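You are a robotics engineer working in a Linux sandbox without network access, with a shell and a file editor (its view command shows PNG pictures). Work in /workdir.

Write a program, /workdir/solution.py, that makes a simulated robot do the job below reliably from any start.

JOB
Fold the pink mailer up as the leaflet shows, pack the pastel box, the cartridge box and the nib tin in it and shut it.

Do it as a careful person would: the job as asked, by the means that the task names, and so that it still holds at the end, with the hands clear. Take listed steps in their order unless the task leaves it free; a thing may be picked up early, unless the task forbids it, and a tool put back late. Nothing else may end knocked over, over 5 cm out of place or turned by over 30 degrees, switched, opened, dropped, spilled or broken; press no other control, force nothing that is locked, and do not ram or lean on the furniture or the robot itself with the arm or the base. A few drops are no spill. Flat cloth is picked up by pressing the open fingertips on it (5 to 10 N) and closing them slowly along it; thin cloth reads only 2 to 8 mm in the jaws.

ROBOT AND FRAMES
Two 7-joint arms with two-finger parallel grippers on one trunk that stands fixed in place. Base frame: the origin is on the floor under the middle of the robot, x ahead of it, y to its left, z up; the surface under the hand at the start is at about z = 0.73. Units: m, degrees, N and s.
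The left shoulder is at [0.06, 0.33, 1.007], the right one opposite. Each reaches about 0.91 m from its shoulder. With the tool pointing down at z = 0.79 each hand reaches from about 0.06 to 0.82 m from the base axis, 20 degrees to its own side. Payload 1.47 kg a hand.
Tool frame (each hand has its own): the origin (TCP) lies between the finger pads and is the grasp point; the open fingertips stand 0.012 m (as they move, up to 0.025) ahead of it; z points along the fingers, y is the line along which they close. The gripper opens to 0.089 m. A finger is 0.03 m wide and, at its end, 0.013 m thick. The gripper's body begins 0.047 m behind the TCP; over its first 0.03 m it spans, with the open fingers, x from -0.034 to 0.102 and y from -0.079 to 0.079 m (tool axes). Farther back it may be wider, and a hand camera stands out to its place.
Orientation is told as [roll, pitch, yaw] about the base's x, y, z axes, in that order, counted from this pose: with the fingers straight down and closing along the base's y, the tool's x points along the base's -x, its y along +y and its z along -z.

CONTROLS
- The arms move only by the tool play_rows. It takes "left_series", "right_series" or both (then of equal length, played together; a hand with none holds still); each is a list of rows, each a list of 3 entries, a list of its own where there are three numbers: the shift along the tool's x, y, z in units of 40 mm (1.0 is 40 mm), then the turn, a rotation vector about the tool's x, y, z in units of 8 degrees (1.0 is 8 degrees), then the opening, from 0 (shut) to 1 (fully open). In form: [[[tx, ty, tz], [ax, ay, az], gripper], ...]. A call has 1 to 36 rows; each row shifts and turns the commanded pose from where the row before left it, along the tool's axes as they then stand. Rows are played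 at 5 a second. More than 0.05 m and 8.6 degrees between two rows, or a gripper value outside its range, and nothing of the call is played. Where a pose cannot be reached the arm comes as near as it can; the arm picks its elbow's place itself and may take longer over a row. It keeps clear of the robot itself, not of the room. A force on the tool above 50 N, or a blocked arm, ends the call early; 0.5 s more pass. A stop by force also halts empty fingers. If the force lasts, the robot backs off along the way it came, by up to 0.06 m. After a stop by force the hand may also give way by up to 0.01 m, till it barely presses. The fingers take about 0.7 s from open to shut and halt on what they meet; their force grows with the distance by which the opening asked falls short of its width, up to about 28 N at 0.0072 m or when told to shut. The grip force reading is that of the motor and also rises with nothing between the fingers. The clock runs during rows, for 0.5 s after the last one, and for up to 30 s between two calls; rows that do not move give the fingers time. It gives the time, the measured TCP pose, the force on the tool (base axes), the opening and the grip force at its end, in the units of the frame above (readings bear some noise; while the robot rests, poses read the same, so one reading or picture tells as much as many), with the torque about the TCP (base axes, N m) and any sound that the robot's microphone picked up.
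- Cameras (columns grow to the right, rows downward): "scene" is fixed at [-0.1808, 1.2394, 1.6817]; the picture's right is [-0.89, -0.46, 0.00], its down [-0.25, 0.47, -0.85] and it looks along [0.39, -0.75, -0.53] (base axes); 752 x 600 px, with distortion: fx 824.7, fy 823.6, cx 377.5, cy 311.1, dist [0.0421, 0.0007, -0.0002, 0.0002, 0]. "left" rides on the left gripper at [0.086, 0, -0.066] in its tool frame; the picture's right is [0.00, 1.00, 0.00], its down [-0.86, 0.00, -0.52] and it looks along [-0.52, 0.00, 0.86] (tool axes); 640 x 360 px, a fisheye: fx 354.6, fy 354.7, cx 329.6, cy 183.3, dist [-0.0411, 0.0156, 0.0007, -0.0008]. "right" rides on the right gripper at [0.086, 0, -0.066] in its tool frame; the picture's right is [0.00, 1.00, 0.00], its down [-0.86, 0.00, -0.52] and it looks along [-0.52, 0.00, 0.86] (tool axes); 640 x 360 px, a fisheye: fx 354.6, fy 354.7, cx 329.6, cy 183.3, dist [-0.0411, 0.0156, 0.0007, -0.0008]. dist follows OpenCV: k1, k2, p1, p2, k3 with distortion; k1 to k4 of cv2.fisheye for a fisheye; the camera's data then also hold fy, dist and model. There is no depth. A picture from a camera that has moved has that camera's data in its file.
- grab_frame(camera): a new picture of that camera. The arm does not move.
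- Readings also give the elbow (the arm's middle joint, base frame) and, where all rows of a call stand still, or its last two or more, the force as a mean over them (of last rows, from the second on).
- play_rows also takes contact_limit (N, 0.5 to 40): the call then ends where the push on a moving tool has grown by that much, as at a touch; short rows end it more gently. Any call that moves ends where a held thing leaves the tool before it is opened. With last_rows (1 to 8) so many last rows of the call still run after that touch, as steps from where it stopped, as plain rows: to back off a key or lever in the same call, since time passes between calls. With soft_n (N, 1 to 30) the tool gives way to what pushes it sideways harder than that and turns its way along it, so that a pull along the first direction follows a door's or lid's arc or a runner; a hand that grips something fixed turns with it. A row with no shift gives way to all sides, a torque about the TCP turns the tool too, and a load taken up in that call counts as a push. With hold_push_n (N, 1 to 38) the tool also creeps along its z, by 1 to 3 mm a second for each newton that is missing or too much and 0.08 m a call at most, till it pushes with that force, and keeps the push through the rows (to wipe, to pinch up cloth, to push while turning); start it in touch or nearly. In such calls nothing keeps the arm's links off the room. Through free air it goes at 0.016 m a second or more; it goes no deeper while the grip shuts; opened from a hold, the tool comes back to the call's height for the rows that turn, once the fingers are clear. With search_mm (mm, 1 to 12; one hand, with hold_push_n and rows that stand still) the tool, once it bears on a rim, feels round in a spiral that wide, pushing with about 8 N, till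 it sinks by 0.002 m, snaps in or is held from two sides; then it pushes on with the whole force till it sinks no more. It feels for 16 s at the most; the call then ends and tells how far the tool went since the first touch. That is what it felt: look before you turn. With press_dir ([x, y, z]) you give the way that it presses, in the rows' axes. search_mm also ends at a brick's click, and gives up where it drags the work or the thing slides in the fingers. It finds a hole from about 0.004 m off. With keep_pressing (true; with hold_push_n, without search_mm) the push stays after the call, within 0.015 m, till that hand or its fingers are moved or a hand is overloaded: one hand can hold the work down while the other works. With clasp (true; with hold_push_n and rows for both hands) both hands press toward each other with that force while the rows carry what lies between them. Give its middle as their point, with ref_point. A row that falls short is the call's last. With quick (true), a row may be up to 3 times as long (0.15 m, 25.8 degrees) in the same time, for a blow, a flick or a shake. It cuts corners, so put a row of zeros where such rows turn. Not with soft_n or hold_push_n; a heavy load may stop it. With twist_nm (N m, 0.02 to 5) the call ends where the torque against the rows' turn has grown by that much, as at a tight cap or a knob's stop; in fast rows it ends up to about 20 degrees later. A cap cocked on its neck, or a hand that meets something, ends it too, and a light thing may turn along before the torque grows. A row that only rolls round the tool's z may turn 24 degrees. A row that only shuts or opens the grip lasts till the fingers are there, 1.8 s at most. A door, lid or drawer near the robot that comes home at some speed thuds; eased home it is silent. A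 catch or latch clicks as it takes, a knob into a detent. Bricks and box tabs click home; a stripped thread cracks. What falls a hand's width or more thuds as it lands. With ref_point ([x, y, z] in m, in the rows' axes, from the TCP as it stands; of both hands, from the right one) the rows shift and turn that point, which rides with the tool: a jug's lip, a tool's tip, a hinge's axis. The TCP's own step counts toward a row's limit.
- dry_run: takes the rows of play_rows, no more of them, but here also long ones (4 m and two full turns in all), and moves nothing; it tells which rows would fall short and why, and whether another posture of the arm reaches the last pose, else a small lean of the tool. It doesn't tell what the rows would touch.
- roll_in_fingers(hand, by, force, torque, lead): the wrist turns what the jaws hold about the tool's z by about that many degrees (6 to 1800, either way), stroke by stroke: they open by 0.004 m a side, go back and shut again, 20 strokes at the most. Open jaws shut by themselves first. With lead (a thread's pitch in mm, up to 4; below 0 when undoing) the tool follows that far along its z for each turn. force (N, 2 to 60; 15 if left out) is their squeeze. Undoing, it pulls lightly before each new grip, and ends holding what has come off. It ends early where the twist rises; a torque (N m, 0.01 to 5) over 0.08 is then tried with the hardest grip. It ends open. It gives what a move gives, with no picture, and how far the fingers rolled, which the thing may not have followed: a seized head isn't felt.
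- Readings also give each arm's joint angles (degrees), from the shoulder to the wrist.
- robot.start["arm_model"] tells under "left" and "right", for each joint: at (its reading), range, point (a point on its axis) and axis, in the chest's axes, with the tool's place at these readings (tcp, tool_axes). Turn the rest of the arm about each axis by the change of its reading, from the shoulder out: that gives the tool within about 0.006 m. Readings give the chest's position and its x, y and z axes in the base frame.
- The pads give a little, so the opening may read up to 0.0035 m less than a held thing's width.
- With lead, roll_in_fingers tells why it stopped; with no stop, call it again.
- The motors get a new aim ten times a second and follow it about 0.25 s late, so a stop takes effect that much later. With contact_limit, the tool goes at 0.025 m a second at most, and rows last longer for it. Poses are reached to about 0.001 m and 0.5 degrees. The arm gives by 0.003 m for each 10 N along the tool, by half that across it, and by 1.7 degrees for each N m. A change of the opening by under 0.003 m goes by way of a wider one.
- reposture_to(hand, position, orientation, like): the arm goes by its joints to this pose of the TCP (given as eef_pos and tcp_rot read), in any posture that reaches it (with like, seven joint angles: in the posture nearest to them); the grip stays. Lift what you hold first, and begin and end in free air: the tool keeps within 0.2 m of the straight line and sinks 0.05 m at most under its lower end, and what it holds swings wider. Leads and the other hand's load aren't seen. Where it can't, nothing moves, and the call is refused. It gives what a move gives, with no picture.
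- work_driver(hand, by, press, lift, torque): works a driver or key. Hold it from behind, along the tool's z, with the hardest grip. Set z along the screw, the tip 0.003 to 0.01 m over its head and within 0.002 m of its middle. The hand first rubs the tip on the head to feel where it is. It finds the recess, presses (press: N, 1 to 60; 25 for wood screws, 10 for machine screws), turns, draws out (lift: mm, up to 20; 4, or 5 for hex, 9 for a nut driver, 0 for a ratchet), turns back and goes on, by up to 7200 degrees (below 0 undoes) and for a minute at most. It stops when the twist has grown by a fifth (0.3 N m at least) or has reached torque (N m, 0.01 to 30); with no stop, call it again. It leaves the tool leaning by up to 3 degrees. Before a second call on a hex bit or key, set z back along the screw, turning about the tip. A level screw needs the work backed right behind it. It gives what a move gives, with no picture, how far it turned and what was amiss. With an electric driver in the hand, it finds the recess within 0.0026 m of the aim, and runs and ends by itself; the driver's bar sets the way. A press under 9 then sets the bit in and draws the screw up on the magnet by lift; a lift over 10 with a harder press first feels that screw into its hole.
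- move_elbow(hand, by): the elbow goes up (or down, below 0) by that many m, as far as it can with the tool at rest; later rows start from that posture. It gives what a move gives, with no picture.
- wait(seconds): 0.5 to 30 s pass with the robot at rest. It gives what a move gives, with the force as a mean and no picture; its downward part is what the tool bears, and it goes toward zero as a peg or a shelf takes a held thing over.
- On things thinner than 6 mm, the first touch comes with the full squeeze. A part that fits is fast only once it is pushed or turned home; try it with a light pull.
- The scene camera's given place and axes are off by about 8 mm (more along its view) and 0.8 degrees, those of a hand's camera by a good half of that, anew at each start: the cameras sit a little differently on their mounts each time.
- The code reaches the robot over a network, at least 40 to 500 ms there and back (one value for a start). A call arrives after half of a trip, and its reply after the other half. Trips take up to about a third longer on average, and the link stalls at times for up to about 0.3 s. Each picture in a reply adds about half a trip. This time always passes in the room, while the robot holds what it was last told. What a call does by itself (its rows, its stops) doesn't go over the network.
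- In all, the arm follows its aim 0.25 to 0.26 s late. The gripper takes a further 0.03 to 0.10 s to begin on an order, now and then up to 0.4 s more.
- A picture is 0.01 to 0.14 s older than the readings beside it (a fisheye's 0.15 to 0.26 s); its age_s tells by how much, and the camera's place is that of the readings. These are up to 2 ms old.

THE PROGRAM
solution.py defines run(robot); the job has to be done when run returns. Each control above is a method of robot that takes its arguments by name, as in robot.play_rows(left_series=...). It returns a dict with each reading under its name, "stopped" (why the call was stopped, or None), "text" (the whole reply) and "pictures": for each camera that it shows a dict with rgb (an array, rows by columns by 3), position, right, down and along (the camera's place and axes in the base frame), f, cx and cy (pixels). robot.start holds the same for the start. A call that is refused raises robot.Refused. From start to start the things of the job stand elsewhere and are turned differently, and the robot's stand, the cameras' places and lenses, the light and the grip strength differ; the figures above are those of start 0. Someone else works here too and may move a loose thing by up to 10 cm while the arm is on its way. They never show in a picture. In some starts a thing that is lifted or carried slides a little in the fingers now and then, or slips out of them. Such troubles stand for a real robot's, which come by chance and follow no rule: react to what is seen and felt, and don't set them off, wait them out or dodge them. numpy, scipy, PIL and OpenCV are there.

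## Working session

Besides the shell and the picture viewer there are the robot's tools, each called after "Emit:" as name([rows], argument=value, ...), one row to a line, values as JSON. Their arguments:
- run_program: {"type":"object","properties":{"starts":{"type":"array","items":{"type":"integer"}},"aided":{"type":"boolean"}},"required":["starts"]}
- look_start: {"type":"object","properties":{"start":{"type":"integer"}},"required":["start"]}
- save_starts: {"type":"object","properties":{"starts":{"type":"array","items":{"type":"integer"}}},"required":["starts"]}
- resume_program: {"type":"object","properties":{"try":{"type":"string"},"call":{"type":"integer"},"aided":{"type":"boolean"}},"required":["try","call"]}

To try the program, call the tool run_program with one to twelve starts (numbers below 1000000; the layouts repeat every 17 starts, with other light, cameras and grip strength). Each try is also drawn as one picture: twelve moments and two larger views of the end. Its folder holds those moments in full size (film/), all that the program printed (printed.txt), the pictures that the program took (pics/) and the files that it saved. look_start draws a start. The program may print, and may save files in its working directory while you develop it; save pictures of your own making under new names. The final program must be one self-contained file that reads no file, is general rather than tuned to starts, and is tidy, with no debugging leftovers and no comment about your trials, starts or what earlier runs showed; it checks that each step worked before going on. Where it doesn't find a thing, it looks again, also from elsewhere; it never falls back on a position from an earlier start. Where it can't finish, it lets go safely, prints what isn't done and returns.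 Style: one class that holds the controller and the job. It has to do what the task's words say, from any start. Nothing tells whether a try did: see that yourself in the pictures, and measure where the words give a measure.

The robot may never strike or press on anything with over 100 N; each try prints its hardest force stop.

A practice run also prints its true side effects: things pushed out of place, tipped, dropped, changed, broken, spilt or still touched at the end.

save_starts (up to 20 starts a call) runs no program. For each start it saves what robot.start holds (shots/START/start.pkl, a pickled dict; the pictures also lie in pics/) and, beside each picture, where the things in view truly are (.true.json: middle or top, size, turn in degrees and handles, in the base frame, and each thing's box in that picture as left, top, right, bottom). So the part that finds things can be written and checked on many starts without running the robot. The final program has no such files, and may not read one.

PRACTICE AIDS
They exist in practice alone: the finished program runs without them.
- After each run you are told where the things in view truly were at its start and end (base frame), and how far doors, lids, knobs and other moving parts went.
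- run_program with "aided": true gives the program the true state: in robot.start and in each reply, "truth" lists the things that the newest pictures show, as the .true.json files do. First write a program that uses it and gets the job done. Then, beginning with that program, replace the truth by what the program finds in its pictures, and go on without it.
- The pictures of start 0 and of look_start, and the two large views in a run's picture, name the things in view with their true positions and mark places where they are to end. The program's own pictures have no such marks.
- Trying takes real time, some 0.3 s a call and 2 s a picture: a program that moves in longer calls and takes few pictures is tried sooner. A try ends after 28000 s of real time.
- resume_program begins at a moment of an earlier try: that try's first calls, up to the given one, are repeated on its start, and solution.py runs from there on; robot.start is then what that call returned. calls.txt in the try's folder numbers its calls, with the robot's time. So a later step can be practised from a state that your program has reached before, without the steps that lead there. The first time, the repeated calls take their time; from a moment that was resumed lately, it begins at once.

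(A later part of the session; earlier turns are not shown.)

View /workdir/v/b.png

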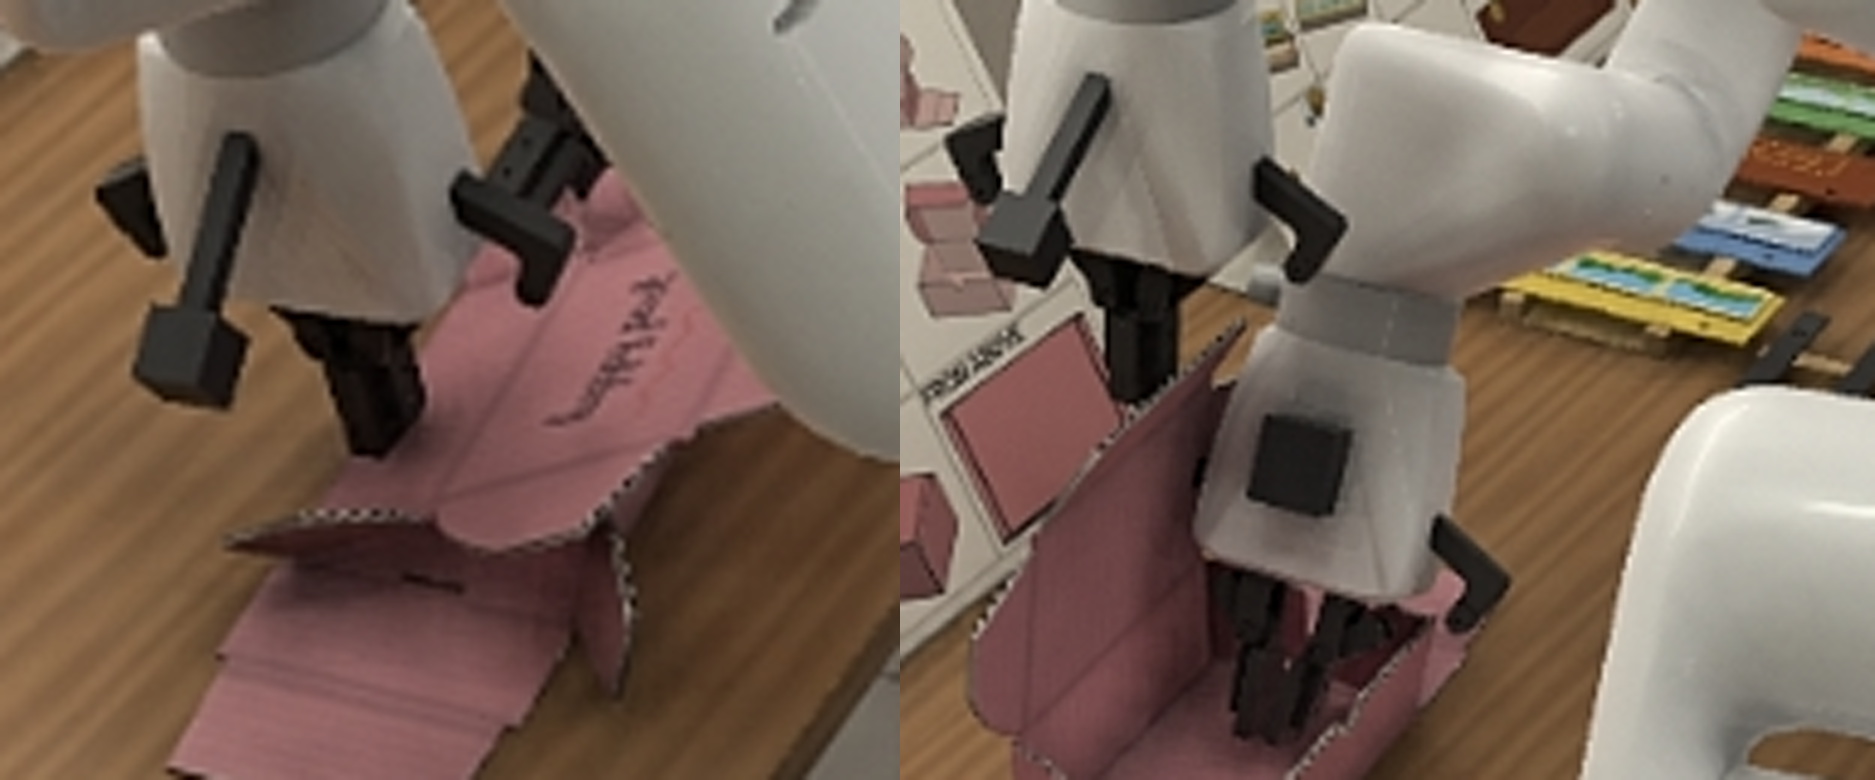

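```bash
cd /workdir; ls; wc -l job.py dev.py; sed -n 1,420p job.py
```

```text
__pycache__
aims
cam.py
core.py
dev.py
geo0.py
job.py
job_v1.py
job_v2.py
kin.py
lg.sh
lib.py
mont.py
off.py
pics
push.py
runs
rv.py
shots
solution.py
st.py
start0
t0.py
t1.py
t2.py
v
 1216 job.py
  101 dev.py
 1317 total
import re
from collections import namedtuple
from itertools import product

import cv2
import numpy as np
from scipy import ndimage
from scipy.optimize import minimize
from scipy.spatial.transform import Rotation

Pose = namedtuple('Pose', 'p R gap step', defaults=(25,))
Frame = namedtuple('Frame', 'origin axes')
Picture = namedtuple('Picture', 'hand lens camera tint kind blush')

HANDS = ('left', 'right')
OTHER = {'left': 'right', 'right': 'left'}
SIDE = {'left': -1, 'right': 1}
SHOULDER = {'left': np.array([60., 330., 0.]), 'right': np.array([60., -330., 0.])}
UP = np.array([0., 0., 1.])
TOOL_DOWN = np.diag([-1., 1., -1.])
OPEN = 88.8
CARD = 2.6

THINGS = {'pastel box': (78, 50, 18), 'cartridge box': (58, 40, 17), 'nib tin': (60, 36, 17)}

# The flat blank in mm: x to its right side, y toward its lid, from the middle of its floor.
# Each panel has its parent and its outline, which runs anticlockwise and begins with the crease.
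PANELS = {
    'floor': (None, [(-88, -49), (88, -49), (88, 49), (-88, 49)]),
    'front wall': ('floor', [(85, -49), (-85, -49), (-85, -104), (-10, -104), (-7, -97), (0, -94), (7, -97), (10, -104),
                             (85, -104)]),
    'back wall': ('floor', [(-85, 49), (85, 49), (85, 104), (-85, 104)]),
    'lid': ('back wall', [(-77.3, 104), (77.3, 104), (77.3, 198.5), (-77.3, 198.5)]),
    'tuck': ('lid', [(-73, 198.5), (73, 198.5), (73, 228), (70.5, 238), (63, 245.5), (53, 248), (-53, 248), (-63, 245.5),
                     (-70.5, 238), (-73, 228)]),
    'right front ear': ('front wall', [(85, -51.5), (85, -102), (106, -100.5), (130, -85), (130, -56), (126, -52)]),
    'right back ear': ('back wall', [(85, 102), (85, 51.5), (126, 52), (130, 56), (130, 85), (106, 100.5)]),
    'right outer wall': ('floor', [(88, 50), (88, -50), (143, -50), (143, 50)]),
    'right wall top': ('right outer wall', [(143, 46.5), (143, -46.5), (150, -46.5), (150, 46.5)]),
    'right inner wall': ('right wall top', [(150, 46.5), (150, -46.5), (203.5, -43), (203.5, -10), (205.5, -9), (205.5, 9),
                                            (203.5, 10), (203.5, 43)]),
    'right wing': ('lid', [(77.3, 192), (77.3, 107), (92, 110), (107, 124), (123.5, 148), (123.5, 177)])}
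PANELS.update({name.replace('right', 'left'):
               (parent.replace('right', 'left'), [(-x, y) for x, y in ring[1::-1] + ring[:1:-1]])
               for name, (parent, ring) in PANELS.items() if 'right' in name})
HALF_OUTLINE = [(85, -104), (85, -102), (106, -100.5), (130, -85), (130, -51), (143, -50), (150, -46.5), (203.5, -43),
                (203.5, 43), (150, 46.5), (143, 50), (130, 51), (130, 85), (106, 100.5), (85, 103), (77.3, 107),
                (92, 110), (107, 124), (123.5, 148), (123.5, 177), (77.3, 192), (73, 198.5), (73, 228), (67, 242),
                (53, 248)]
OUTLINE = np.array(HALF_OUTLINE + [(-x, y) for x, y in HALF_OUTLINE[::-1]])
# Where a finger can push the blank: x, y, the middle heading of the push and how far it may stray from that.
PINS = [(145, 57.3, 225, 45), (145, -57.3, 135, 45), (112, 108, 182, 42), (92.3, 198.8, 216, 36), (183, 51.5, 266, 10),
        (183, -51.5, 94, 10), (45, -110.8, 90, 10), (30, 254.8, 270, 10), (218.5, 28, 180, 10), (218.5, -28, 180, 10)]
BALANCE = 49j
GYRATION = 122
CELL = 4
MAP_CORNER = 100 - 800j
MAP_SHAPE = (250, 400)
MAP = MAP_CORNER + CELL * (np.arange(MAP_SHAPE[0])[:, None] + 0.5 + 1j * (np.arange(MAP_SHAPE[1]) + 0.5))


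def require(condition, trouble):
    if not condition:
        raise RuntimeError(trouble)


def vec(*values):
    return np.array(values, float)


def cos(angle):
    return np.cos(np.radians(angle))


def sin(angle):
    return np.sin(np.radians(angle))


def heading(angle):
    return vec(cos(angle), sin(angle), 0)


def azimuth(v):
    return np.degrees(np.arctan2(v[1], v[0]))


def wrap(angle):
    return (angle + 180) % 360 - 180


def flat(v):
    """A point or direction as a complex number in the table's plane."""
    return complex(v[0], v[1])


def turn(axis, angle):
    return Rotation.from_rotvec(np.asarray(axis, float) * angle, degrees=True).as_matrix()


def rotvec(R):
    return Rotation.from_matrix(R).as_rotvec(degrees=True)


def ahead(gap):
    """How far the fingertips stand ahead of the TCP at this opening."""
    return np.sqrt(55 ** 2 - (gap / 2 - 8.9) ** 2) - 29.85


def tip(pose):
    return pose.p + pose.R[:, 2] * ahead(pose.gap)


def shifted(pose, by, step=25):
    return Pose(pose.p + by, pose.R, pose.gap, step)


def point(frame, *local):
    return frame.origin + frame.axes @ vec(*local)


def inner(frame, x, y, angle):
    """A frame that stands at (x, y) of another, turned by the angle."""
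    return Frame(point(frame, x, y, 0), frame.axes @ turn(UP, angle))


def stance(frame, spot, camera, lean=(0, 0), gap=0, part=(0, 0), step=25):
    """The pose that puts a part of the fingertips (an offset from their middle) on a spot of the frame.

    camera is the heading of the camera's side, lean how far the wrist leans toward the frame's x and y.
    """
    side, up = frame.axes @ heading(camera), frame.axes[:, 2]
    tilt = turn(np.cross(up, frame.axes @ vec(*lean, 0)), 1)
    R = tilt @ np.stack([side, np.cross(side, up), -up], 1)
    return Pose(point(frame, *spot) - tilt @ frame.axes @ vec(*part, 0) - R[:, 2] * ahead(gap), R, gap, step)


def swung(pose, hinge, angle, step=25):
    """The pose carried round a crease: the frame's y axis, turning from its x toward its z."""
    spin, pivot = turn(np.cross(hinge.axes[:, 0], hinge.axes[:, 2]), angle), point(hinge, 0, 0, CARD / 2)
    return Pose(pivot + spin @ (pose.p - pivot), spin @ pose.R, pose.gap, step)


def on_flap(angle, length, depth):
    """Where an upright finger's inner edge stands to hold a flap at this angle, reaching so deep past its end."""
    reach = (length * cos(angle), length * sin(angle) - depth) if angle < 90 else \
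        ((length - depth) * cos(angle), (length - depth) * sin(angle))
    return reach[0] + CARD / 2 * sin(angle), 0, reach[1] + CARD / 2 * (1 - cos(angle))


def along_outline(corners, spacing):
    """Evenly spaced points round a polygon, as complex numbers."""
    ring = np.r_[corners, corners[:1]] @ (1, 1j)
    run = np.r_[0, np.cumsum(abs(np.diff(ring)))]
    return np.interp(np.arange(0, run[-1], spacing), run, ring)


def footprint(frame, outline, margin=0):
    """The cells of the map that an outline in this frame covers, or comes within the margin of."""
    cells = (flat(frame.origin) + flat(frame.axes[:, 0]) * (outline @ (1, 1j)) - MAP_CORNER) / CELL
    mask = cv2.fillPoly(np.zeros(MAP_SHAPE, np.uint8), [np.c_[cells.imag, cells.real].astype(np.int32)], 1)
    return distances(mask > 0) <= margin


def sample_map(chart, spots):
    cells = (np.asarray(spots) - MAP_CORNER) / CELL
    return chart[np.clip(cells.real.astype(int), 0, MAP_SHAPE[0] - 1), np.clip(cells.imag.astype(int), 0, MAP_SHAPE[1] - 1)]


def distances(mask):
    return CELL * ndimage.distance_transform_edt(~mask)


def base_of(name):
    return vec((1, 1), (1, -1), (-1, -1), (-1, 1)) * THINGS[name][:2] / 2


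def edge_marks(spacing):
    """Points along all panels' edges: each one's panel, its place and the edge's direction."""
    marks = []
    for number, (_, ring) in enumerate(PANELS.values()):
        for a, b in zip(ring, ring[1:] + ring[:1]):
            edge = vec(*b, 0) - vec(*a, 0)
            count = max(1, round(np.linalg.norm(edge) / spacing))
            marks += [(number, vec(*a, 0) + edge * (k + 0.5) / count, edge / np.linalg.norm(edge)) for k in range(count)]
    return [np.array(column) for column in zip(*marks)]


MARK_PANEL, MARK_PLACE, MARK_WAY = edge_marks(5)


def panel_frames(box, folds):
    """The origins and axes that carry the flat panels to their places, for these angles of the creases."""
    frames = {None: Frame(point(box, 0, 0, CARD / 2), box.axes)}
    for name, (parent, ring) in PANELS.items():
        start, crease = vec(*ring[0], 0), vec(*ring[1], 0) - vec(*ring[0], 0)
        frames[name] = frames[parent]
        if folds.get(name):
            spin = turn(crease / np.linalg.norm(crease), folds[name])
            frames[name] = Frame(point(frames[parent], *(start - spin @ start)), frames[parent].axes @ spin)
    return Frame(*(np.array(column[1:]) for column in zip(*frames.values())))


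def project(picture, mount, points):
    """The pixels of points in a hand's fisheye, whose mount is off by this shift and turn."""
    f, fy, cx, cy, dist = picture.lens
    seen = ((points - picture.camera.origin) @ picture.camera.axes - mount[:3]) @ turn(mount[3:], 1)
    radius = np.hypot(seen[..., 0], seen[..., 1]) + 1e-9
    angle = np.arctan2(radius, seen[..., 2])
    angle *= np.polyval([*dist[::-1], 1], np.minimum(angle, 1.4) ** 2)
    return seen[..., :2] * (angle / radius)[..., None] * (f, fy) + (cx, cy)


def mark_pixels(picture, mount, frames, ahead_by=0):
    """Where the edge marks show, each on the face turned to the camera, and which face that is."""
    facing = np.sign(((picture.camera.origin - frames.origin) * frames.axes[:, :, 2]).sum(1))[MARK_PANEL]
    places = MARK_PLACE + ahead_by * MARK_WAY + np.outer(facing, UP * CARD / 2)
    return project(picture, mount, frames.origin[MARK_PANEL] + np.einsum('nij,nj->ni', frames.axes[MARK_PANEL], places)), facing


def silhouette(picture, pixels):
    mask = np.zeros(picture.kind.shape, np.uint8)
    for number in range(len(PANELS)):
        cv2.fillPoly(mask, [np.round(8 * pixels[MARK_PANEL == number]).astype(np.int32)], 1, shift=3)
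    return mask


def sample(image, pixels, order=0):
    return ndimage.map_coordinates(image, [pixels[..., 1], pixels[..., 0]], order=order)


def match_edges(picture, mount, frames, reach):
    """Pairs marks on the mailer's silhouette with steps from pink to wood: gives the marks, normals and pixels."""
    pixels, facing = mark_pixels(picture, mount, frames)
    way = mark_pixels(picture, mount, frames, 1)[0] - pixels
    normals = way[:, ::-1] * (-1, 1) * (facing / np.linalg.norm(way, axis=1))[:, None]
    mask = silhouette(picture, pixels)
    marks = np.flatnonzero(sum(sample(mask, pixels + k * normals) for k in (2.5, 4, 6)) == 0)
    offsets = np.arange(-reach - 6, reach + 7)
    lines = pixels[marks, None] + offsets[:, None] * normals[marks, None]
    kind, blush = sample(picture.kind, lines), sample(picture.blush, lines, 1)
    slope = np.maximum(0, np.roll(blush, 1, 1) - np.roll(blush, -1, 1))
    step = (np.roll(kind, 3, 1) > 0) & (np.roll(kind, -5, 1) < 0) & (abs(offsets) <= reach)
    merit = step * slope * (1 - 0.5 * (offsets / reach) ** 2)
    around = slope ** 2 * (abs(offsets - offsets[merit.argmax(1), None]) <= 2)
    found = merit.max(1, initial=0) > 0
    marks, shift = marks[found], around[found] @ offsets / around[found].sum(1)
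    return marks, normals[marks], pixels[marks] + shift[:, None] * normals[marks]


def coloured(picture, name):
    """The pixels that have a thing's colour."""
    red, blue, light = np.moveaxis(picture.tint, -1, 0)
    return {'pastel box': (blue > 0.45) & (red < -0.26) & (light > -1.2),
            'cartridge box': (red > -0.33) & ((blue < -0.28) | (red < -0.11) & (blue < 0.2) & (light > 0.3)) & (red < 0.05),
            'nib tin': (red < -0.44) & (blue < 0.27) & (light > -1)}[name]


def pushes():
    """Each push of the blank: the finger's spot, its way in, the push's direction and the blank's turn per mm."""
    found = []
    for x, y, middle, spread in PINS:
        for angle in np.linspace(middle - spread, middle + spread, 2 * (spread // 10) + 1):
            push = np.array([complex(x, y), complex(cos(middle), sin(middle)), complex(cos(angle), sin(angle))])
            found += [push, -push.conj()]
    spot, inward, direction = np.array(found).T
    return spot, inward, direction, ((spot - BALANCE).conj() * direction).imag / GYRATION ** 2


def pushed(middle, yaw, direction, curve, length):
    """Where a push leaves the blank's middle of balance, and its yaw in radians."""
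    swing = curve * length
    return middle + direction * np.exp(1j * (yaw + swing / 2)) * length * np.sinc(swing / 2 / np.pi), yaw + swing


class MailerJob:
    def __init__(self, robot):
        self.robot = robot
        self.reply = robot.start
        self.aim = {hand: self.measured(hand) for hand in HANDS}
        self.table = Frame(vec(0, 0, 730), np.eye(3))
        self.wood = {}
        self.mount = {hand: np.zeros(6) for hand in HANDS}
        self.box = None
        self.folds = {}
        self.things = {}
        self.parked = set()
        self.busy = set()
        self.clicks = 0
        self.lid_lean = 6

    # Controller

    def measured(self, hand):
        R = Rotation.from_euler('xyz', self.reply[hand + '_tcp_rot'], degrees=True).as_matrix() @ TOOL_DOWN
        return Pose(1000 * vec(*self.reply[hand + '_eef_pos']), R, 1000 * self.reply[hand + '_finger_gap'])

    def force(self, hand):
        return vec(*self.reply.get(hand + '_mean force', self.reply[hand + '_contact_force']))

    def route(self, hand, poses, swing=6):
        """One pose a row, from the present aim through the given poses."""
        path = [self.aim[hand]]
        for goal in poses:
            start = path[-1]
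            spin = rotvec(start.R.T @ goal.R)
            rows = max(np.linalg.norm(goal.p - start.p) / goal.step, np.linalg.norm(spin) / swing)
            rows = max(1, int(np.ceil(rows - 1e-3)))
            path += [Pose(start.p + (goal.p - start.p) * k / rows, start.R @ turn(spin, k / rows), goal.gap, goal.step)
                     for k in range(1, rows + 1)]
        return path[1:]

    def rows(self, hand, path):
        return [[(a.R.T @ (b.p - a.p) / 40).tolist(), (rotvec(a.R.T @ b.R) / 8).tolist(),
                 float(np.clip(b.gap / OPEN, 0, 1))] for a, b in zip([self.aim[hand]] + path, path)]

    def send(self, hand, path, **options):
        """Plays the rows; gives why they ended early, if they did."""
        self.reply = self.robot.play_rows(**{hand + '_series': self.rows(hand, path)}, **options)
        stopped = self.reply['stopped']
        self.clicks += 'click' in self.reply['text']
        if stopped:
            self.aim[OTHER[hand]] = self.measured(OTHER[hand])._replace(gap=self.aim[OTHER[hand]].gap)
        if stopped or 'short by' in self.reply['text']:
            self.aim[hand] = self.measured(hand)._replace(gap=path[-1].gap)
            return stopped or 'out of reach'
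        self.aim[hand] = path[-1]
        return None

    def move(self, hand, *poses, swing=6, rest=0, **options):
        """Moves through the poses; gives None, or why the hand did not get there.

        Card that slides off a finger ends a call and slackens both hands, so then both take up their aims again.
        """
        path = self.route(hand, poses, swing)
        path += [path[-1]] * rest
        for _ in range(12):
            holding = self.aim[OTHER[hand]]
            trouble = self.send(hand, path[:36], **options)
            row = re.search(r'row (\d+).*left the tool', self.reply['text'])
            if row:
                self.send(OTHER[hand], self.route(OTHER[hand], [holding._replace(step=5)]))
                path = self.route(hand, path[min(int(row[1]), len(path)) - 1:], swing)
            elif trouble or len(path) <= 36:
                return trouble
            else:
                path = path[36:]
        return 'stopped again and again'

    def home(self, hand, pose):
        """Goes to a pose in free air by the joints, in the arm's natural posture."""
        outward = azimuth(pose.p - SHOULDER[hand])
        like = [SIDE[hand] * outward, 10, 0, 120, 0, 50, -SIDE[hand] * wrap(azimuth(pose.R[:, 0]) - outward)]
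        angles = Rotation.from_matrix(pose.R @ TOOL_DOWN).as_euler('xyz', degrees=True)
        self.reply = self.robot.reposture_to(hand=hand, position=(pose.p / 1000).tolist(),
                                             orientation=angles.tolist(), like=like)
        self.aim[hand] = pose._replace(gap=self.aim[hand].gap)

    def upright(self, pose, height):
        axis = np.cross(pose.R[:, 2], -UP)
        R = turn(axis / max(np.linalg.norm(axis), 1e-9), np.degrees(np.arccos(min(1, -pose.R[2, 2])))) @ pose.R
        spot = tip(pose)
        spot[2] = max(spot[2], self.table.origin[2] + height)
        return Pose(spot + UP * ahead(pose.gap), R, pose.gap, 50)

    def fly(self, hand, goal, height, later=0, rest=0):
        """Rises to the height, turns the way that the wrist allows, crosses over and eases down to the goal."""
        a, b = self.upright(self.aim[hand], height), self.upright(goal, height)
        out_a, out_b = azimuth(a.p - SHOULDER[hand]), azimuth(b.p - SHOULDER[hand])
        twist = -SIDE[hand] * self.reply[hand + '_joint angles'][6]
        twist += wrap(azimuth(a.R[:, 0]) - out_a - twist)
        spin = wrap(azimuth(b.R[:, 0]) + later - out_b) - later - twist + wrap(out_b - out_a)
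        rows = int(max(1, np.ceil(abs(spin) / 22), np.ceil(np.linalg.norm(b.p - a.p) / 50)))
        across = [Pose(a.p + (b.p - a.p) * k / rows, turn(UP, spin * k / rows) @ a.R, goal.gap, 50)
                  for k in range(1, rows + 1)]
        drop = tip(b)[2] - tip(goal)[2]
        down = [shifted(goal, UP * rise, 45) for rise in (drop, 70, 40, 20, 7, 0) if rise <= drop + 1e-6]
        return self.move(hand, a, a, *across, *down, swing=22.5, rest=rest, quick=True)

    def land(self, hand, pose, sink):
        """The poses that set the fingers down gently and push them in by sink, without a sideways thrust."""
        back = heading(azimuth(SHOULDER[hand] - pose.p))
        return [shifted(pose, 5 * UP, 8), shifted(pose, -2 * UP, 2), shifted(pose, (0.3 * back - UP) * sink, 2.5)]

    def hold(self, hand, pose, height, push=28):
        """Pins the card to the table with the shut fingers."""
        self.busy.add(hand)
        self.fly(hand, shifted(pose, 20 * UP), height)
        self.move(hand, *self.land(hand, pose, 5), rest=1)
        for _ in range(2):
            felt = self.force(hand)
            more = vec(felt[0] / 4, felt[1] / 4, (felt[2] - push) / 3)
            self.move(hand, shifted(self.aim[hand], np.clip(more, -6, 6), 2.5), rest=1)

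    def dwell(self, seconds):
        """A crease takes its set only if it is held for a while."""
        self.reply = self.robot.wait(seconds=seconds)

    def press(self, hand, toward, newtons, give=0.4, most=12):
        """Moves on toward something till it pushes back with this force; tells whether it does."""
        for _ in range(6):
            missing = newtons + self.force(hand) @ toward
            if abs(missing) < max(1, 0.2 * newtons):
                return True
            more = np.clip(missing * give, -3, min(3, most))
            most -= more
            if abs(more) < 0.2 or self.move(hand, shifted(self.aim[hand], toward * more, 1.5), rest=2):
                break
        return False

    # Seeing

    def picture(self, hand):
        return self.develop(hand, self.robot.grab_frame(camera=hand)['pictures'][hand])

    def develop(self, hand, shot):
        """Tells each pixel's tint against the table's wood, and whether it is pink (1), wood (-1) or neither."""
        rgb = shot['rgb'].astype(np.float32) + 4
        red, green, blue = np.moveaxis(np.log(cv2.GaussianBlur(rgb, (0, 0), 0.8)), -1, 0)
        tint = np.dstack([red - green, blue - green, green])
        if hand not in self.wood:
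```

```bash
cd /workdir; sed -n 420,840p job.py
```

```text
        if hand not in self.wood:
            self.wood[hand] = np.median(tint[(red - blue > 0.35) & (green - blue > 0.12) & (red - green > 0.08)], 0)
        tint -= self.wood[hand]
        lit = tint[..., 2] > -1.1
        pink = lit & (abs(tint[..., 0] - 0.15) < 0.25) & (abs(tint[..., 1] - 0.39) < 0.19)
        wood = lit & (abs(tint[..., 0] - 0.03) < 0.14) & (abs(tint[..., 1]) < 0.18)
        camera = Frame(1000 * vec(*shot['position']), np.c_[shot['right'], shot['down'], shot['along']])
        return Picture(hand, [shot[key] for key in ('f', 'fy', 'cx', 'cy', 'dist')], camera, tint,
                       pink.astype(np.int8) - wood, rgb[..., 2] - rgb[..., 1] * np.exp(self.wood[hand][1]))

    def from_above(self, picture, image, height=0):
        """An image of the picture's size, laid out on the map of the table."""
        spots = np.dstack([MAP.real, MAP.imag, np.full(MAP_SHAPE, self.table.origin[2] + height)])
        return sample(image, project(picture, self.mount[picture.hand], spots))

    def agreement(self, pictures, box, folds):
        """How many more pink pixels than wood pixels the mailer would cover."""
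        frames = panel_frames(box, folds)
        return sum(int(p.kind[silhouette(p, mark_pixels(p, self.mount[p.hand], frames)[0]) > 0].sum()) for p in pictures)

    def search(self, pictures, guesses):
        """The mailer's rough place: the best that a climb from any of the guesses (x, y, yaw) leads to."""
        def climb(guess, rounds):
            return minimize(lambda place: -self.agreement(pictures, inner(self.table, *place), self.folds), guess,
                            method='Nelder-Mead', options={'maxfev': rounds, 'xatol': 1, 'fatol': 50, 'initial_simplex':
                                                           guess + np.r_[np.zeros((1, 3)), np.diag([30, 30, 12])]})
        best = min((climb(vec(*guess), 45) for guess in guesses), key=lambda result: result.fun)
        return inner(self.table, *climb(best.x, 120).x)

    def fit(self, sittings, slack=None, calibrate=False):
        """Fits the mailer's edges to pictures; gives the share of found edges that agree, and its place's doubt in mm.

        Each sitting is a rough place and the pictures taken of it there; the last one tells where it is now.
        slack holds how many degrees each crease may be off. With calibrate, the cameras' mounts are fitted too.
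        """
        slack = slack or {}
        places = [(*box.origin[:2], azimuth(box.axes[:, 0])) for box, _ in sittings]
        state = np.r_[self.mount['left'], self.mount['right'], [self.folds.get(name, 0) for name in slack], np.ravel(places)]
        expected = np.r_[np.zeros(12), state[12:]]
        spread = np.r_[([4] * 3 + [0.45] * 3) * 2, list(slack.values()), [15, 15, 6] * len(places)]
        free = np.arange(0 if calibrate else 12, len(state))

        def views(state):
            folds = {**self.folds, **dict(zip(slack, state[12:]))}
            for place, (_, pictures) in zip(state[12 + len(slack):].reshape(-1, 3), sittings):
                frames = panel_frames(inner(self.table, *place), folds)
                yield from ((p, state[:12].reshape(2, 6)[HANDS.index(p.hand)], frames) for p in pictures)

        def misses(state):
            return np.concatenate([((mark_pixels(*view)[0][marks] - pixels) * normals).sum(1)
                                   for view, (marks, normals, pixels) in zip(views(state), matches)])
        for reach in (18, 14, 10, 7, 5, 4, 4):
            matches = [match_edges(*view, reach) for view in views(state)]
            miss = misses(state)
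            slopes = np.stack([misses(state + 0.1 * (np.arange(len(state)) == k)) - miss for k in free], 1) / 0.1
            step = np.zeros(len(free))
            for _ in range(4):
                weight = 1 / (1 + ((miss + slopes @ step) * 5 / reach) ** 2)
                doubt = np.linalg.inv((slopes.T * weight) @ slopes + np.diag(spread[free] ** -2.))
                step = -doubt @ ((slopes.T * weight) @ miss + ((state - expected) / spread ** 2)[free])
            state[free] += step
        self.mount = dict(zip(HANDS, state[:12].reshape(2, 6)))
        self.folds.update(zip(slack, state[12:]))
        self.box = inner(self.table, *state[-3:])
        self.debug = state, matches, misses(state), np.sqrt(np.diag(doubt))
        matches = [match_edges(*view, 14) for view in views(state)]
        miss = misses(state)
        return (abs(miss) < 2).sum() / (len(miss) + 1), np.sqrt(np.diag(doubt)[-3:] @ (1, 1, 2))

    def find_thing(self, pictures, name):
        """A thing's frame on the table, from the coloured patch that is most like its silhouette; None if none is."""
        size = vec(*THINGS[name])
        corners = np.array([(x, y, z) for x, y in base_of(name) for z in (0, size[2])])
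        best = 0.75, None
        for picture in pictures:
            mask = cv2.morphologyEx(coloured(picture, name).astype(np.uint8), cv2.MORPH_CLOSE, np.ones((5, 5), np.uint8))
            count, labels = cv2.connectedComponents(mask)
            spread = self.from_above(picture, labels, size[2])
            for label in np.flatnonzero(abs(np.bincount(spread.ravel()) * CELL ** 2 / size[0] / size[1] - 1.35) < 0.7):
                hull = cv2.convexHull(np.argwhere(labels == label)[:, ::-1].astype(np.float32))
                middle = MAP[spread == label].mean()

                def unlikeness(place):
                    frame = inner(self.table, *place)
                    pixels = project(picture, self.mount[picture.hand], frame.origin + corners @ frame.axes.T)
                    outline = cv2.convexHull(pixels.astype(np.float32))
                    shared = cv2.intersectConvexConvex(hull, outline)[0]
                    return -shared / (cv2.contourArea(hull) + cv2.contourArea(outline) - shared)
                guess = min((vec(middle.real, middle.imag, yaw) for yaw in range(0, 180, 10)), key=unlikeness)
                result = minimize(unlikeness, guess, method='Nelder-Mead', options={
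                    'xatol': 0.1, 'initial_simplex': guess + np.r_[np.zeros((1, 3)), np.diag([4, 4, 6])]})
                if -result.fun > best[0]:
                    best = -result.fun, inner(self.table, *result.x)
        self.debug = best[0]
        return best[1]

    def snap(self, hand, pose, height):
        """Takes a picture from this pose, with the fingers open and the hand at rest."""
        self.fly(hand, pose._replace(gap=OPEN), height, rest=2)
        return self.picture(hand)

    def circle(self, middle, height):
        """Three pairs of pictures of the table round a spot, each pair with the hands turned another way."""
        pairs = []
        for along, camera in ((-170, 180), (0, 90), (70, 0)):
            for hand in HANDS:
                spot = (np.clip(middle.real + along, 310, 570), middle.imag - 175 * SIDE[hand], height)
                self.fly(hand, stance(self.table, spot, -SIDE[hand] * camera, gap=OPEN), height, rest=2)
            pairs.append([self.picture(hand) for hand in HANDS])
        return pairs

    def find_blank(self, pictures):
        """The flat blank's rough place, wherever it lies."""
        labels, count = ndimage.label(sum(self.from_above(p, p.kind) for p in pictures) > 0)
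        require(count, 'the mailer is not to be seen')
        middle = MAP[labels == 1 + np.bincount(labels.ravel())[1:].argmax()].mean()
        origins = {yaw: middle - BALANCE * flat(heading(yaw)) for yaw in range(0, 360, 45)}
        return self.search(pictures, [(origin.real, origin.imag, yaw) for yaw, origin in origins.items()])

    def calibrate(self, middle, height):
        """Finds the flat blank, and by it how the cameras truly sit on the hands; gives the pictures."""
        for _ in range(3):
            pairs = self.circle(middle, height)
            guess = self.find_blank(pairs[0] + pairs[1])
            sittings = [(self.search(pair, [(*guess.origin[:2], azimuth(guess.axes[:, 0]))]), pair) for pair in pairs]
            share, doubt = self.fit(sittings, calibrate=True)
            if share > 0.8 and doubt < 2:
                return sum(pairs, [])
            self.mount = {hand: np.zeros(6) for hand in HANDS}
            middle, height = (middle + flat(guess.origin)) / 2, 300
        raise RuntimeError('the flat mailer was not found')

    def bare_table(self, pictures, height):
        """The cells of the map where most pictures show wood or the blank at this height."""
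        blank, votes = footprint(self.box, OUTLINE, 40), 0
        for picture in pictures:
            dark = ndimage.label(picture.tint[..., 2] < -0.8)[0]
            fingers = ndimage.binary_dilation(np.isin(dark, dark[-1][dark[-1] > 0]), iterations=4)
            kind = self.from_above(picture, picture.kind, height)
            votes += self.from_above(picture, ~fingers, height) * np.where((kind < 0) | (kind > 0) & blank, 1, -1)
        return votes > 0

    def survey(self):
        """Finds the blank and the things, the table's front edge and all that stands in the way on it."""
        pictures = self.calibrate(500 - 65j, 300)
        for name in THINGS:
            self.things[name] = self.find_thing(pictures, name) or self.seek(name)
        table = ndimage.binary_opening(self.bare_table(pictures, 0), np.ones((4, 4)))
        self.edge = np.median(MAP.real[table.argmax(0), 0][abs(MAP.imag[0] + 65) < 300]) - CELL / 2
        free = self.bare_table(pictures, 8) | (MAP.real < self.edge + 24) | footprint(self.box, OUTLINE)
        for name, frame in self.things.items():
            free |= footprint(frame, base_of(name), 16)
        self.blocked = ndimage.binary_opening(~free, np.ones((3, 3)))

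    def seek(self, name, near=None):
        """Looks for a thing near where it was, and then all over the table."""
        spots = [] if near is None else [('left', near)]
        spots += [(hand, complex(x, -y * SIDE[hand])) for hand in HANDS for y in (100, 340) for x in (400, 620)]
        for hand, spot in spots:
            if hand in self.busy:
                continue
            frame = self.find_thing([self.overlook(hand, spot)], name)
            if frame:
                return frame
        raise RuntimeError(f'the {name} was not found')

    def overlook(self, hand, spot, height=280):
        """A picture of the table round a spot, from high on the hand's own side."""
        reach = spot - 90j * SIDE[hand] - flat(SHOULDER[hand])
        spot = flat(SHOULDER[hand]) + reach * np.clip(abs(reach), 300, 590) / abs(reach)
        self.make_way(OTHER[hand])
        return self.snap(hand, stance(self.table, (spot.real, spot.imag, height), -90 * SIDE[hand]), height)

    def make_way(self, hand):
        """Takes an idle hand far to its own side."""
        rest = stance(self.table, (400, -430 * SIDE[hand], 280), -90 * SIDE[hand], gap=OPEN)
        if hand not in self.busy and np.linalg.norm(self.aim[hand].p - rest.p) > 20:
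            self.fly(hand, rest, 280)

    def locate(self, hand, creases=(), y=-70):
        """Looks at the mailer from beside it: measures these creases and corrects its place."""
        for lift in (0, 60, 110):
            pose = stance(self.half(hand), (140 + lift / 3, y, 185 + lift), y / 2)
            pictures = [self.snap(hand, pose, 110)]
            guess = self.box
            for name in creases:
                self.folds[name] = max(range(0, 121, 5), key=lambda angle: self.agreement(
                    pictures, guess, {**self.folds, name: angle}))
            if lift:
                guess = self.search(pictures, [(*guess.origin[:2], azimuth(guess.axes[:, 0]))])
            share, doubt = self.fit([(guess, pictures)], {name: 8 for name in self.folds})
            if share > 0.7 and doubt < 2.5:
                return
            self.box = guess
        raise RuntimeError('the mailer was lost from sight')

    # Carrying the things

    def grip_pose(self, frame, size, grip, gap, rise=0, step=25):
        """The jaws across a thing's upper part; grip is their place along it and their lean along and across it."""
        along, lean, roll = grip
        height = max(size[2] - 8, 3 + 15 * sin(abs(lean)) + (size[1] / 2 + 20) * sin(abs(roll)))
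        return stance(frame, (along, 0, height + rise), 0, (lean, roll), gap, step=step)

    def strain(self, hand, pose):
        """By how much a pose at the table overtaxes the arm or crowds the room, roughly in mm."""
        wrist = flat(tip(pose) - 295 * pose.R[:, 2] - SHOULDER[hand])
        twist = wrap(azimuth(pose.R[:, 0]) - np.angle(wrist, True))
        lens = flat(pose.p + pose.R @ (100, 0, -70))
        crowded = 40 - self.clearance(np.array(lens)) if lens.real > pose.p[0] + 30 else 0
        return sum(max(0, excess) for excess in (abs(wrist) - 685, 270 - abs(wrist), 2 * (abs(twist) - 150), crowded))

    def reckon_room(self, without=None):
        blocked = self.blocked.copy()
        for name, frame in self.things.items():
            if name != without:
                blocked |= footprint(frame, base_of(name))
        self.room = distances(blocked)

    def parking(self, name, hand):
        """How well each cell of the map suits for a thing to wait in while the mailer is folded: 0 at best."""
        self.reckon_room(name)
        margins = [self.clearance(MAP + 30) - 46, self.clearance(MAP - 30) - 46, self.room - 60, MAP.real - self.edge - 80,
                   distances(footprint(self.box, OUTLINE)) - 70, sample_map(distances(self.blocked), MAP - 100j) - 30]
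        for arm in {'left', hand}:
            reach = abs(MAP - 40j - flat(SHOULDER[arm]))
            margins += [685 - reach, reach - 320]
        apart = np.minimum(abs(MAP - self.site), abs(MAP - self.bench)) - 295
        return np.minimum(0, np.min(margins, 0)) + np.minimum(0, apart) * (1 if hand == 'left' else 0.02)

    def packing_grip(self, name):
        """The thing's frame, turned the better way for the grip by which it is packed, that grip and its strain."""
        size = THINGS[name]
        grip = size[0] / 2 - 20, 12, 0
        return min(((frame, grip, self.strain('left', self.grip_pose(frame, size, grip, OPEN)))
                    for frame in (inner(self.things[name], 0, 0, flip) for flip in (0, 180))), key=lambda option: option[2])

    def plan_parking(self, name):
        """The hand, the frames from and to, and the grip that move a thing out of the way with the least strain."""
        size, options = THINGS[name], []
        for hand in HANDS:
            merit = self.parking(name, hand) - 0.01 * abs(MAP - flat(self.things[name].origin))
            spot = MAP.ravel()[merit.argmax()]
            for flip, yaw, lean, roll in product((0, 180), (-90, 90), (0, 12, -12, 22, -22, 30, -30), (0, 8, -8)):
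                ends = inner(self.things[name], 0, 0, flip), inner(self.table, spot.real, spot.imag, yaw)
                cost = sum(self.strain(hand, self.grip_pose(end, size, (0, lean, roll), OPEN)) for end in ends)
                options.append((cost + 0.3 * abs(lean) + 2 * abs(roll) + 50 * (hand == 'right'), hand, *ends, (0, lean, roll)))
        return min(options, key=lambda option: option[0])[1:]

    def pick(self, hand, name, frame, grip, height):
        """Looks at a thing from close above and grips it; tells whether it is in the fingers."""
        size = THINGS[name]
        above = self.grip_pose(frame, size, (grip[0], 0, 0), OPEN, 105)
        if self.strain(hand, above) > 0:
            above = self.grip_pose(frame, size, grip, OPEN, 105)
        seen = self.find_thing([self.snap(hand, above, height)], name)
        self.things[name] = seen or self.seek(name, flat(frame.origin))
        twist = wrap(2 * (azimuth(self.things[name].axes[:, 0]) - azimuth(frame.axes[:, 0]))) / 2
        if not seen or np.linalg.norm(seen.origin - frame.origin) > 20 or abs(twist) > 15:
            return False
        frame = Frame(seen.origin, frame.axes @ turn(UP, twist))
        self.move(hand, self.grip_pose(frame, size, grip, size[1] + 22, 60), self.grip_pose(frame, size, grip, size[1] + 22, 20))
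        if not self.move(hand, self.grip_pose(frame, size, grip, size[1] + 22, step=5), contact_limit=8):
            self.move(hand, *(self.grip_pose(frame, size, grip, size[1] + slack) for slack in (8, -12)), rest=3)
            self.move(hand, shifted(self.aim[hand], 8 * UP, 8), shifted(self.aim[hand], 40 * UP, 16))
            if self.holds(hand, name):
                return True
        self.move(hand, shifted(self.aim[hand]._replace(gap=size[1] + 22), 60 * UP, 15))
        return False

    def holds(self, hand, name):
        return abs(self.measured(hand).gap - THINGS[name][1]) < 6

    def set_down(self, hand, frame, size, grip, rise):
        loose = self.grip_pose(frame, size, grip, size[1] + 7, rise)
        self.move(hand, self.grip_pose(frame, size, grip, size[1] - 12, rise + 6, 12), loose._replace(gap=size[1] - 12, step=3),
                  loose, loose, loose, shifted(loose, 16 * UP, 8))

    def clear_site(self):
        """Moves each thing that lies in the way, or lies badly for packing, to where it can wait."""
        for _ in range(12):
            astray = [name for name, frame in self.things.items()
                      if name not in self.parked and (sample_map(self.parking(name, 'left'), flat(frame.origin)) < -8
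                                                      or self.packing_grip(name)[2] > 10)]
            if not astray:
                return
            self.park(max(astray, key=lambda name: self.things[name].origin[0]))
        raise RuntimeError('the things could not be cleared out of the way')

    def park(self, name):
        hand, start, goal, grip = self.plan_parking(name)
        size = THINGS[name]
        self.make_way(OTHER[hand])
        if self.pick(hand, name, start, grip, 120):
            self.fly(hand, self.grip_pose(goal, size, grip, size[1] - 12, 20), 90)
            self.set_down(hand, goal, size, grip, 0.5 + abs(grip[2]) / 3)
            seen = self.find_thing([self.snap(hand, self.grip_pose(goal, size, (0, 0, 0), OPEN, 110), 0)], name)
            self.things[name] = seen or self.seek(name, (flat(start.origin) + flat(goal.origin)) / 2)
            if hand == 'left' and np.linalg.norm(self.things[name].origin - goal.origin) < 15:
                self.parked.add(name)

    def stow(self, hand, size, grip, first, last):
        """Lowers the held thing into the mailer where the jaws have room, and slides it on to its place."""
        def place(x, y):
            return Frame(point(self.box, x, y, CARD), self.box.axes @ turn(UP, -90))

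        def held(x, y, rise):
            return self.grip_pose(place(x, y), size, grip, size[1] - 12, rise, 20)

        def finger(x, back, depth, step=4):
            spot = (x - np.sign(last) * (size[1] / 2 + back), -22, CARD + size[2] - depth)
            return stance(self.box, spot, -90, (0, -12), 0, (0, -15), step)
        entry, depth = size[0] / 2 - 48, size[0] / 2 - 36
        self.fly(hand, held(-235, -30, 75), 90)
        self.move(hand, held(-140, -44, 75), held(first, -44, 75), held(first, entry, 70), held(first, entry, 30), held(first, depth, 20))
        self.set_down(hand, place(first, depth), size, grip, 0.5 if first != last else 13.5)
        if first != last:
            self.move(hand, *[finger(first, 10, -6, 15)] * 2, finger(first, 10, 3), finger(first, 3, 3), finger(first, 6, 3),
                      finger(first, 6, 9), finger(last, 12.2, 9, 6), rest=1)
            self.move(hand, finger(last, 16, 9), finger(last, 16, -8, 8))
        gap = self.aim[hand].gap
        self.move(hand, *(stance(self.box, spot, -90, (0, -12), gap) for spot in ((0, -25, 45), (0, -35, 80), (0, -80, 110))))

    # Placing the blank

    def choose_site(self):
        """The front wall is to overhang the table's edge; the side flaps need finger room there and farther in."""
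        self.room = distances(self.blocked)
        near, far = self.edge + 80, max(480, self.edge + 80)
        rim = -1j * along_outline(OUTLINE, 16)
        swept = np.concatenate([near + rim] + [x + rim[rim.real < 105] for x in np.linspace(near, far, 4)])
        y = max(range(-260, 160, 4), key=lambda y: min(46, self.clearance(swept + 1j * y).min()) - 0.02 * abs(y + 25))
        self.site, self.bench = complex(near + BALANCE.imag, y), complex(far, y)

    def place_blank(self):
        """Pushes the blank to the site, with a look after each push."""
        for _ in range(24):
            self.reckon_room()
            if self.misplacement(*self.balance()) < 14:
                return
            push = self.plan_push()
            require(push, 'no push brings the blank to the front of the table')
            self.make_way(OTHER[push[0]])
            self.push_blank(*push)
            self.track_blank()
        raise RuntimeError('the blank did not come to the front of the table')

    def track_blank(self):
        middle = self.balance()[0]
        hand = min(HANDS, key=lambda hand: abs(middle - flat(SHOULDER[hand])))
        pictures = [self.overlook(hand, middle)]
        share, doubt = self.fit([(self.search(pictures, [(*self.box.origin[:2], azimuth(self.box.axes[:, 0]))]), pictures)])
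        if share < 0.8 or doubt > 2:
            self.calibrate(500 - 65j, 300)

    def clearance(self, spots):
        """How far spots of the table (complex numbers) are from things that must not be touched."""
        return sample_map(self.room, spots)

    def misplacement(self, middle, yaw):
        return np.hypot(abs(middle - self.site), 200 * np.angle(np.exp(1j * (yaw + np.pi / 2))))

    def balance(self):
        return complex(*point(self.box, 0, BALANCE.imag, 0)[:2]), np.radians(azimuth(self.box.axes[:, 0]))

    def plan_push(self):
        """The first push (hand, number, length) of a short series that brings the blank to the work site."""
        spot, inward, direction, curve = (v[None, :, None] for v in pushes())
        lengths = vec(0, 8, 16, 28, 44, 62, 82, 104, 128, 154, 182)
        rim = along_outline(OUTLINE, 24) - BALANCE
        middle, yaw = (np.array([v]) for v in self.balance())
        first, best = None, (np.inf, None)
        for depth in range(1, 8):
            middles, yaws = pushed(middle[:, None, None], yaw[:, None, None], direction, curve, lengths)
            spin = np.exp(1j * yaws)
            finger = middles + spin * (spot - BALANCE - 14 * inward * (lengths == 0))
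            room = self.clearance(middles[..., None] + spin[..., None] * rim).min(-1)
            free = (room >= np.minimum(room[..., :1], 14)) & (middles.real > self.edge + 70)
            free &= (self.clearance(finger) > 30) & (finger.real > max(self.edge, 240))
            reach = [abs(finger - complex(*SHOULDER[hand][:2])) for hand in HANDS]
            able = [np.logical_and.accumulate(free & (r > 240) & (r < 700), -1) for r in reach]
            cost = np.where((able[0] | able[1]) & (lengths > 0), self.misplacement(middles, yaws), np.inf).ravel()
            order = np.argsort(cost)[:np.isfinite(cost).sum()]
            if not len(order):
                break
            middles, yaws = middles.ravel()[order], yaws.ravel()[order]
            grain = max(6, min(30, cost[order[0]] / 4))
            cells = np.round(np.c_[middles.real, middles.imag, 150 * yaws] / grain)
            keep = np.sort(np.unique(cells, axis=0, return_index=True)[1])[:70]
            parent, number, length = np.unravel_index(order[keep], finger.shape)
            if first is None:
                left = able[0] & (~able[1] | (reach[0] < reach[1]))
                first = np.c_[~left[parent, number, length], number, lengths[length]]
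            else:
                first = first[parent]
            middle, yaw = middles[keep], yaws[keep]
            score = max(cost[order[0]], 8) + 6 * depth
            if score < best[0]:
                best = score, first[0]
            if cost[order[0]] < 12:
                break
        return None if best[1] is None else (HANDS[int(best[1][0])], int(best[1][1]), best[1][2])

    def push_blank(self, hand, number, length):
        spot, inward, direction, curve = (v[number] for v in pushes())
        middles, yaws = pushed(*self.balance(), direction, curve, np.linspace(0, length, int(length // 30) + 2))
        track = middles + np.exp(1j * yaws) * (spot - BALANCE)
        track = np.r_[track[0] - 14 * inward * np.exp(1j * yaws[0]), track]
        half = len(track) // 2
        outward = np.angle(track[half] - complex(*SHOULDER[hand][:2]), True)

        def awkward(flip):
            camera = np.degrees(yaws) + flip
            lens = track[1:] + 100 * np.exp(1j * np.radians(camera))
            crowded = (self.clearance(lens) < 10) & (cos(camera) > 0.3) | (lens.real < 200)
            return abs(wrap(camera[half] - outward)) + 200 * crowded.any()
        cameras = np.degrees(np.r_[yaws[0], yaws]) + min((0, 180), key=awkward)
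        poses = [stance(self.table, (z.real, z.imag, 0), camera) for z, camera in zip(track, cameras)]
        self.fly(hand, shifted(poses[0], 20 * UP), 100, cameras[half] - cameras[0])
        self.move(hand, *self.land(hand, poses[0], 3))
        self.press(hand, -UP, 6)
```

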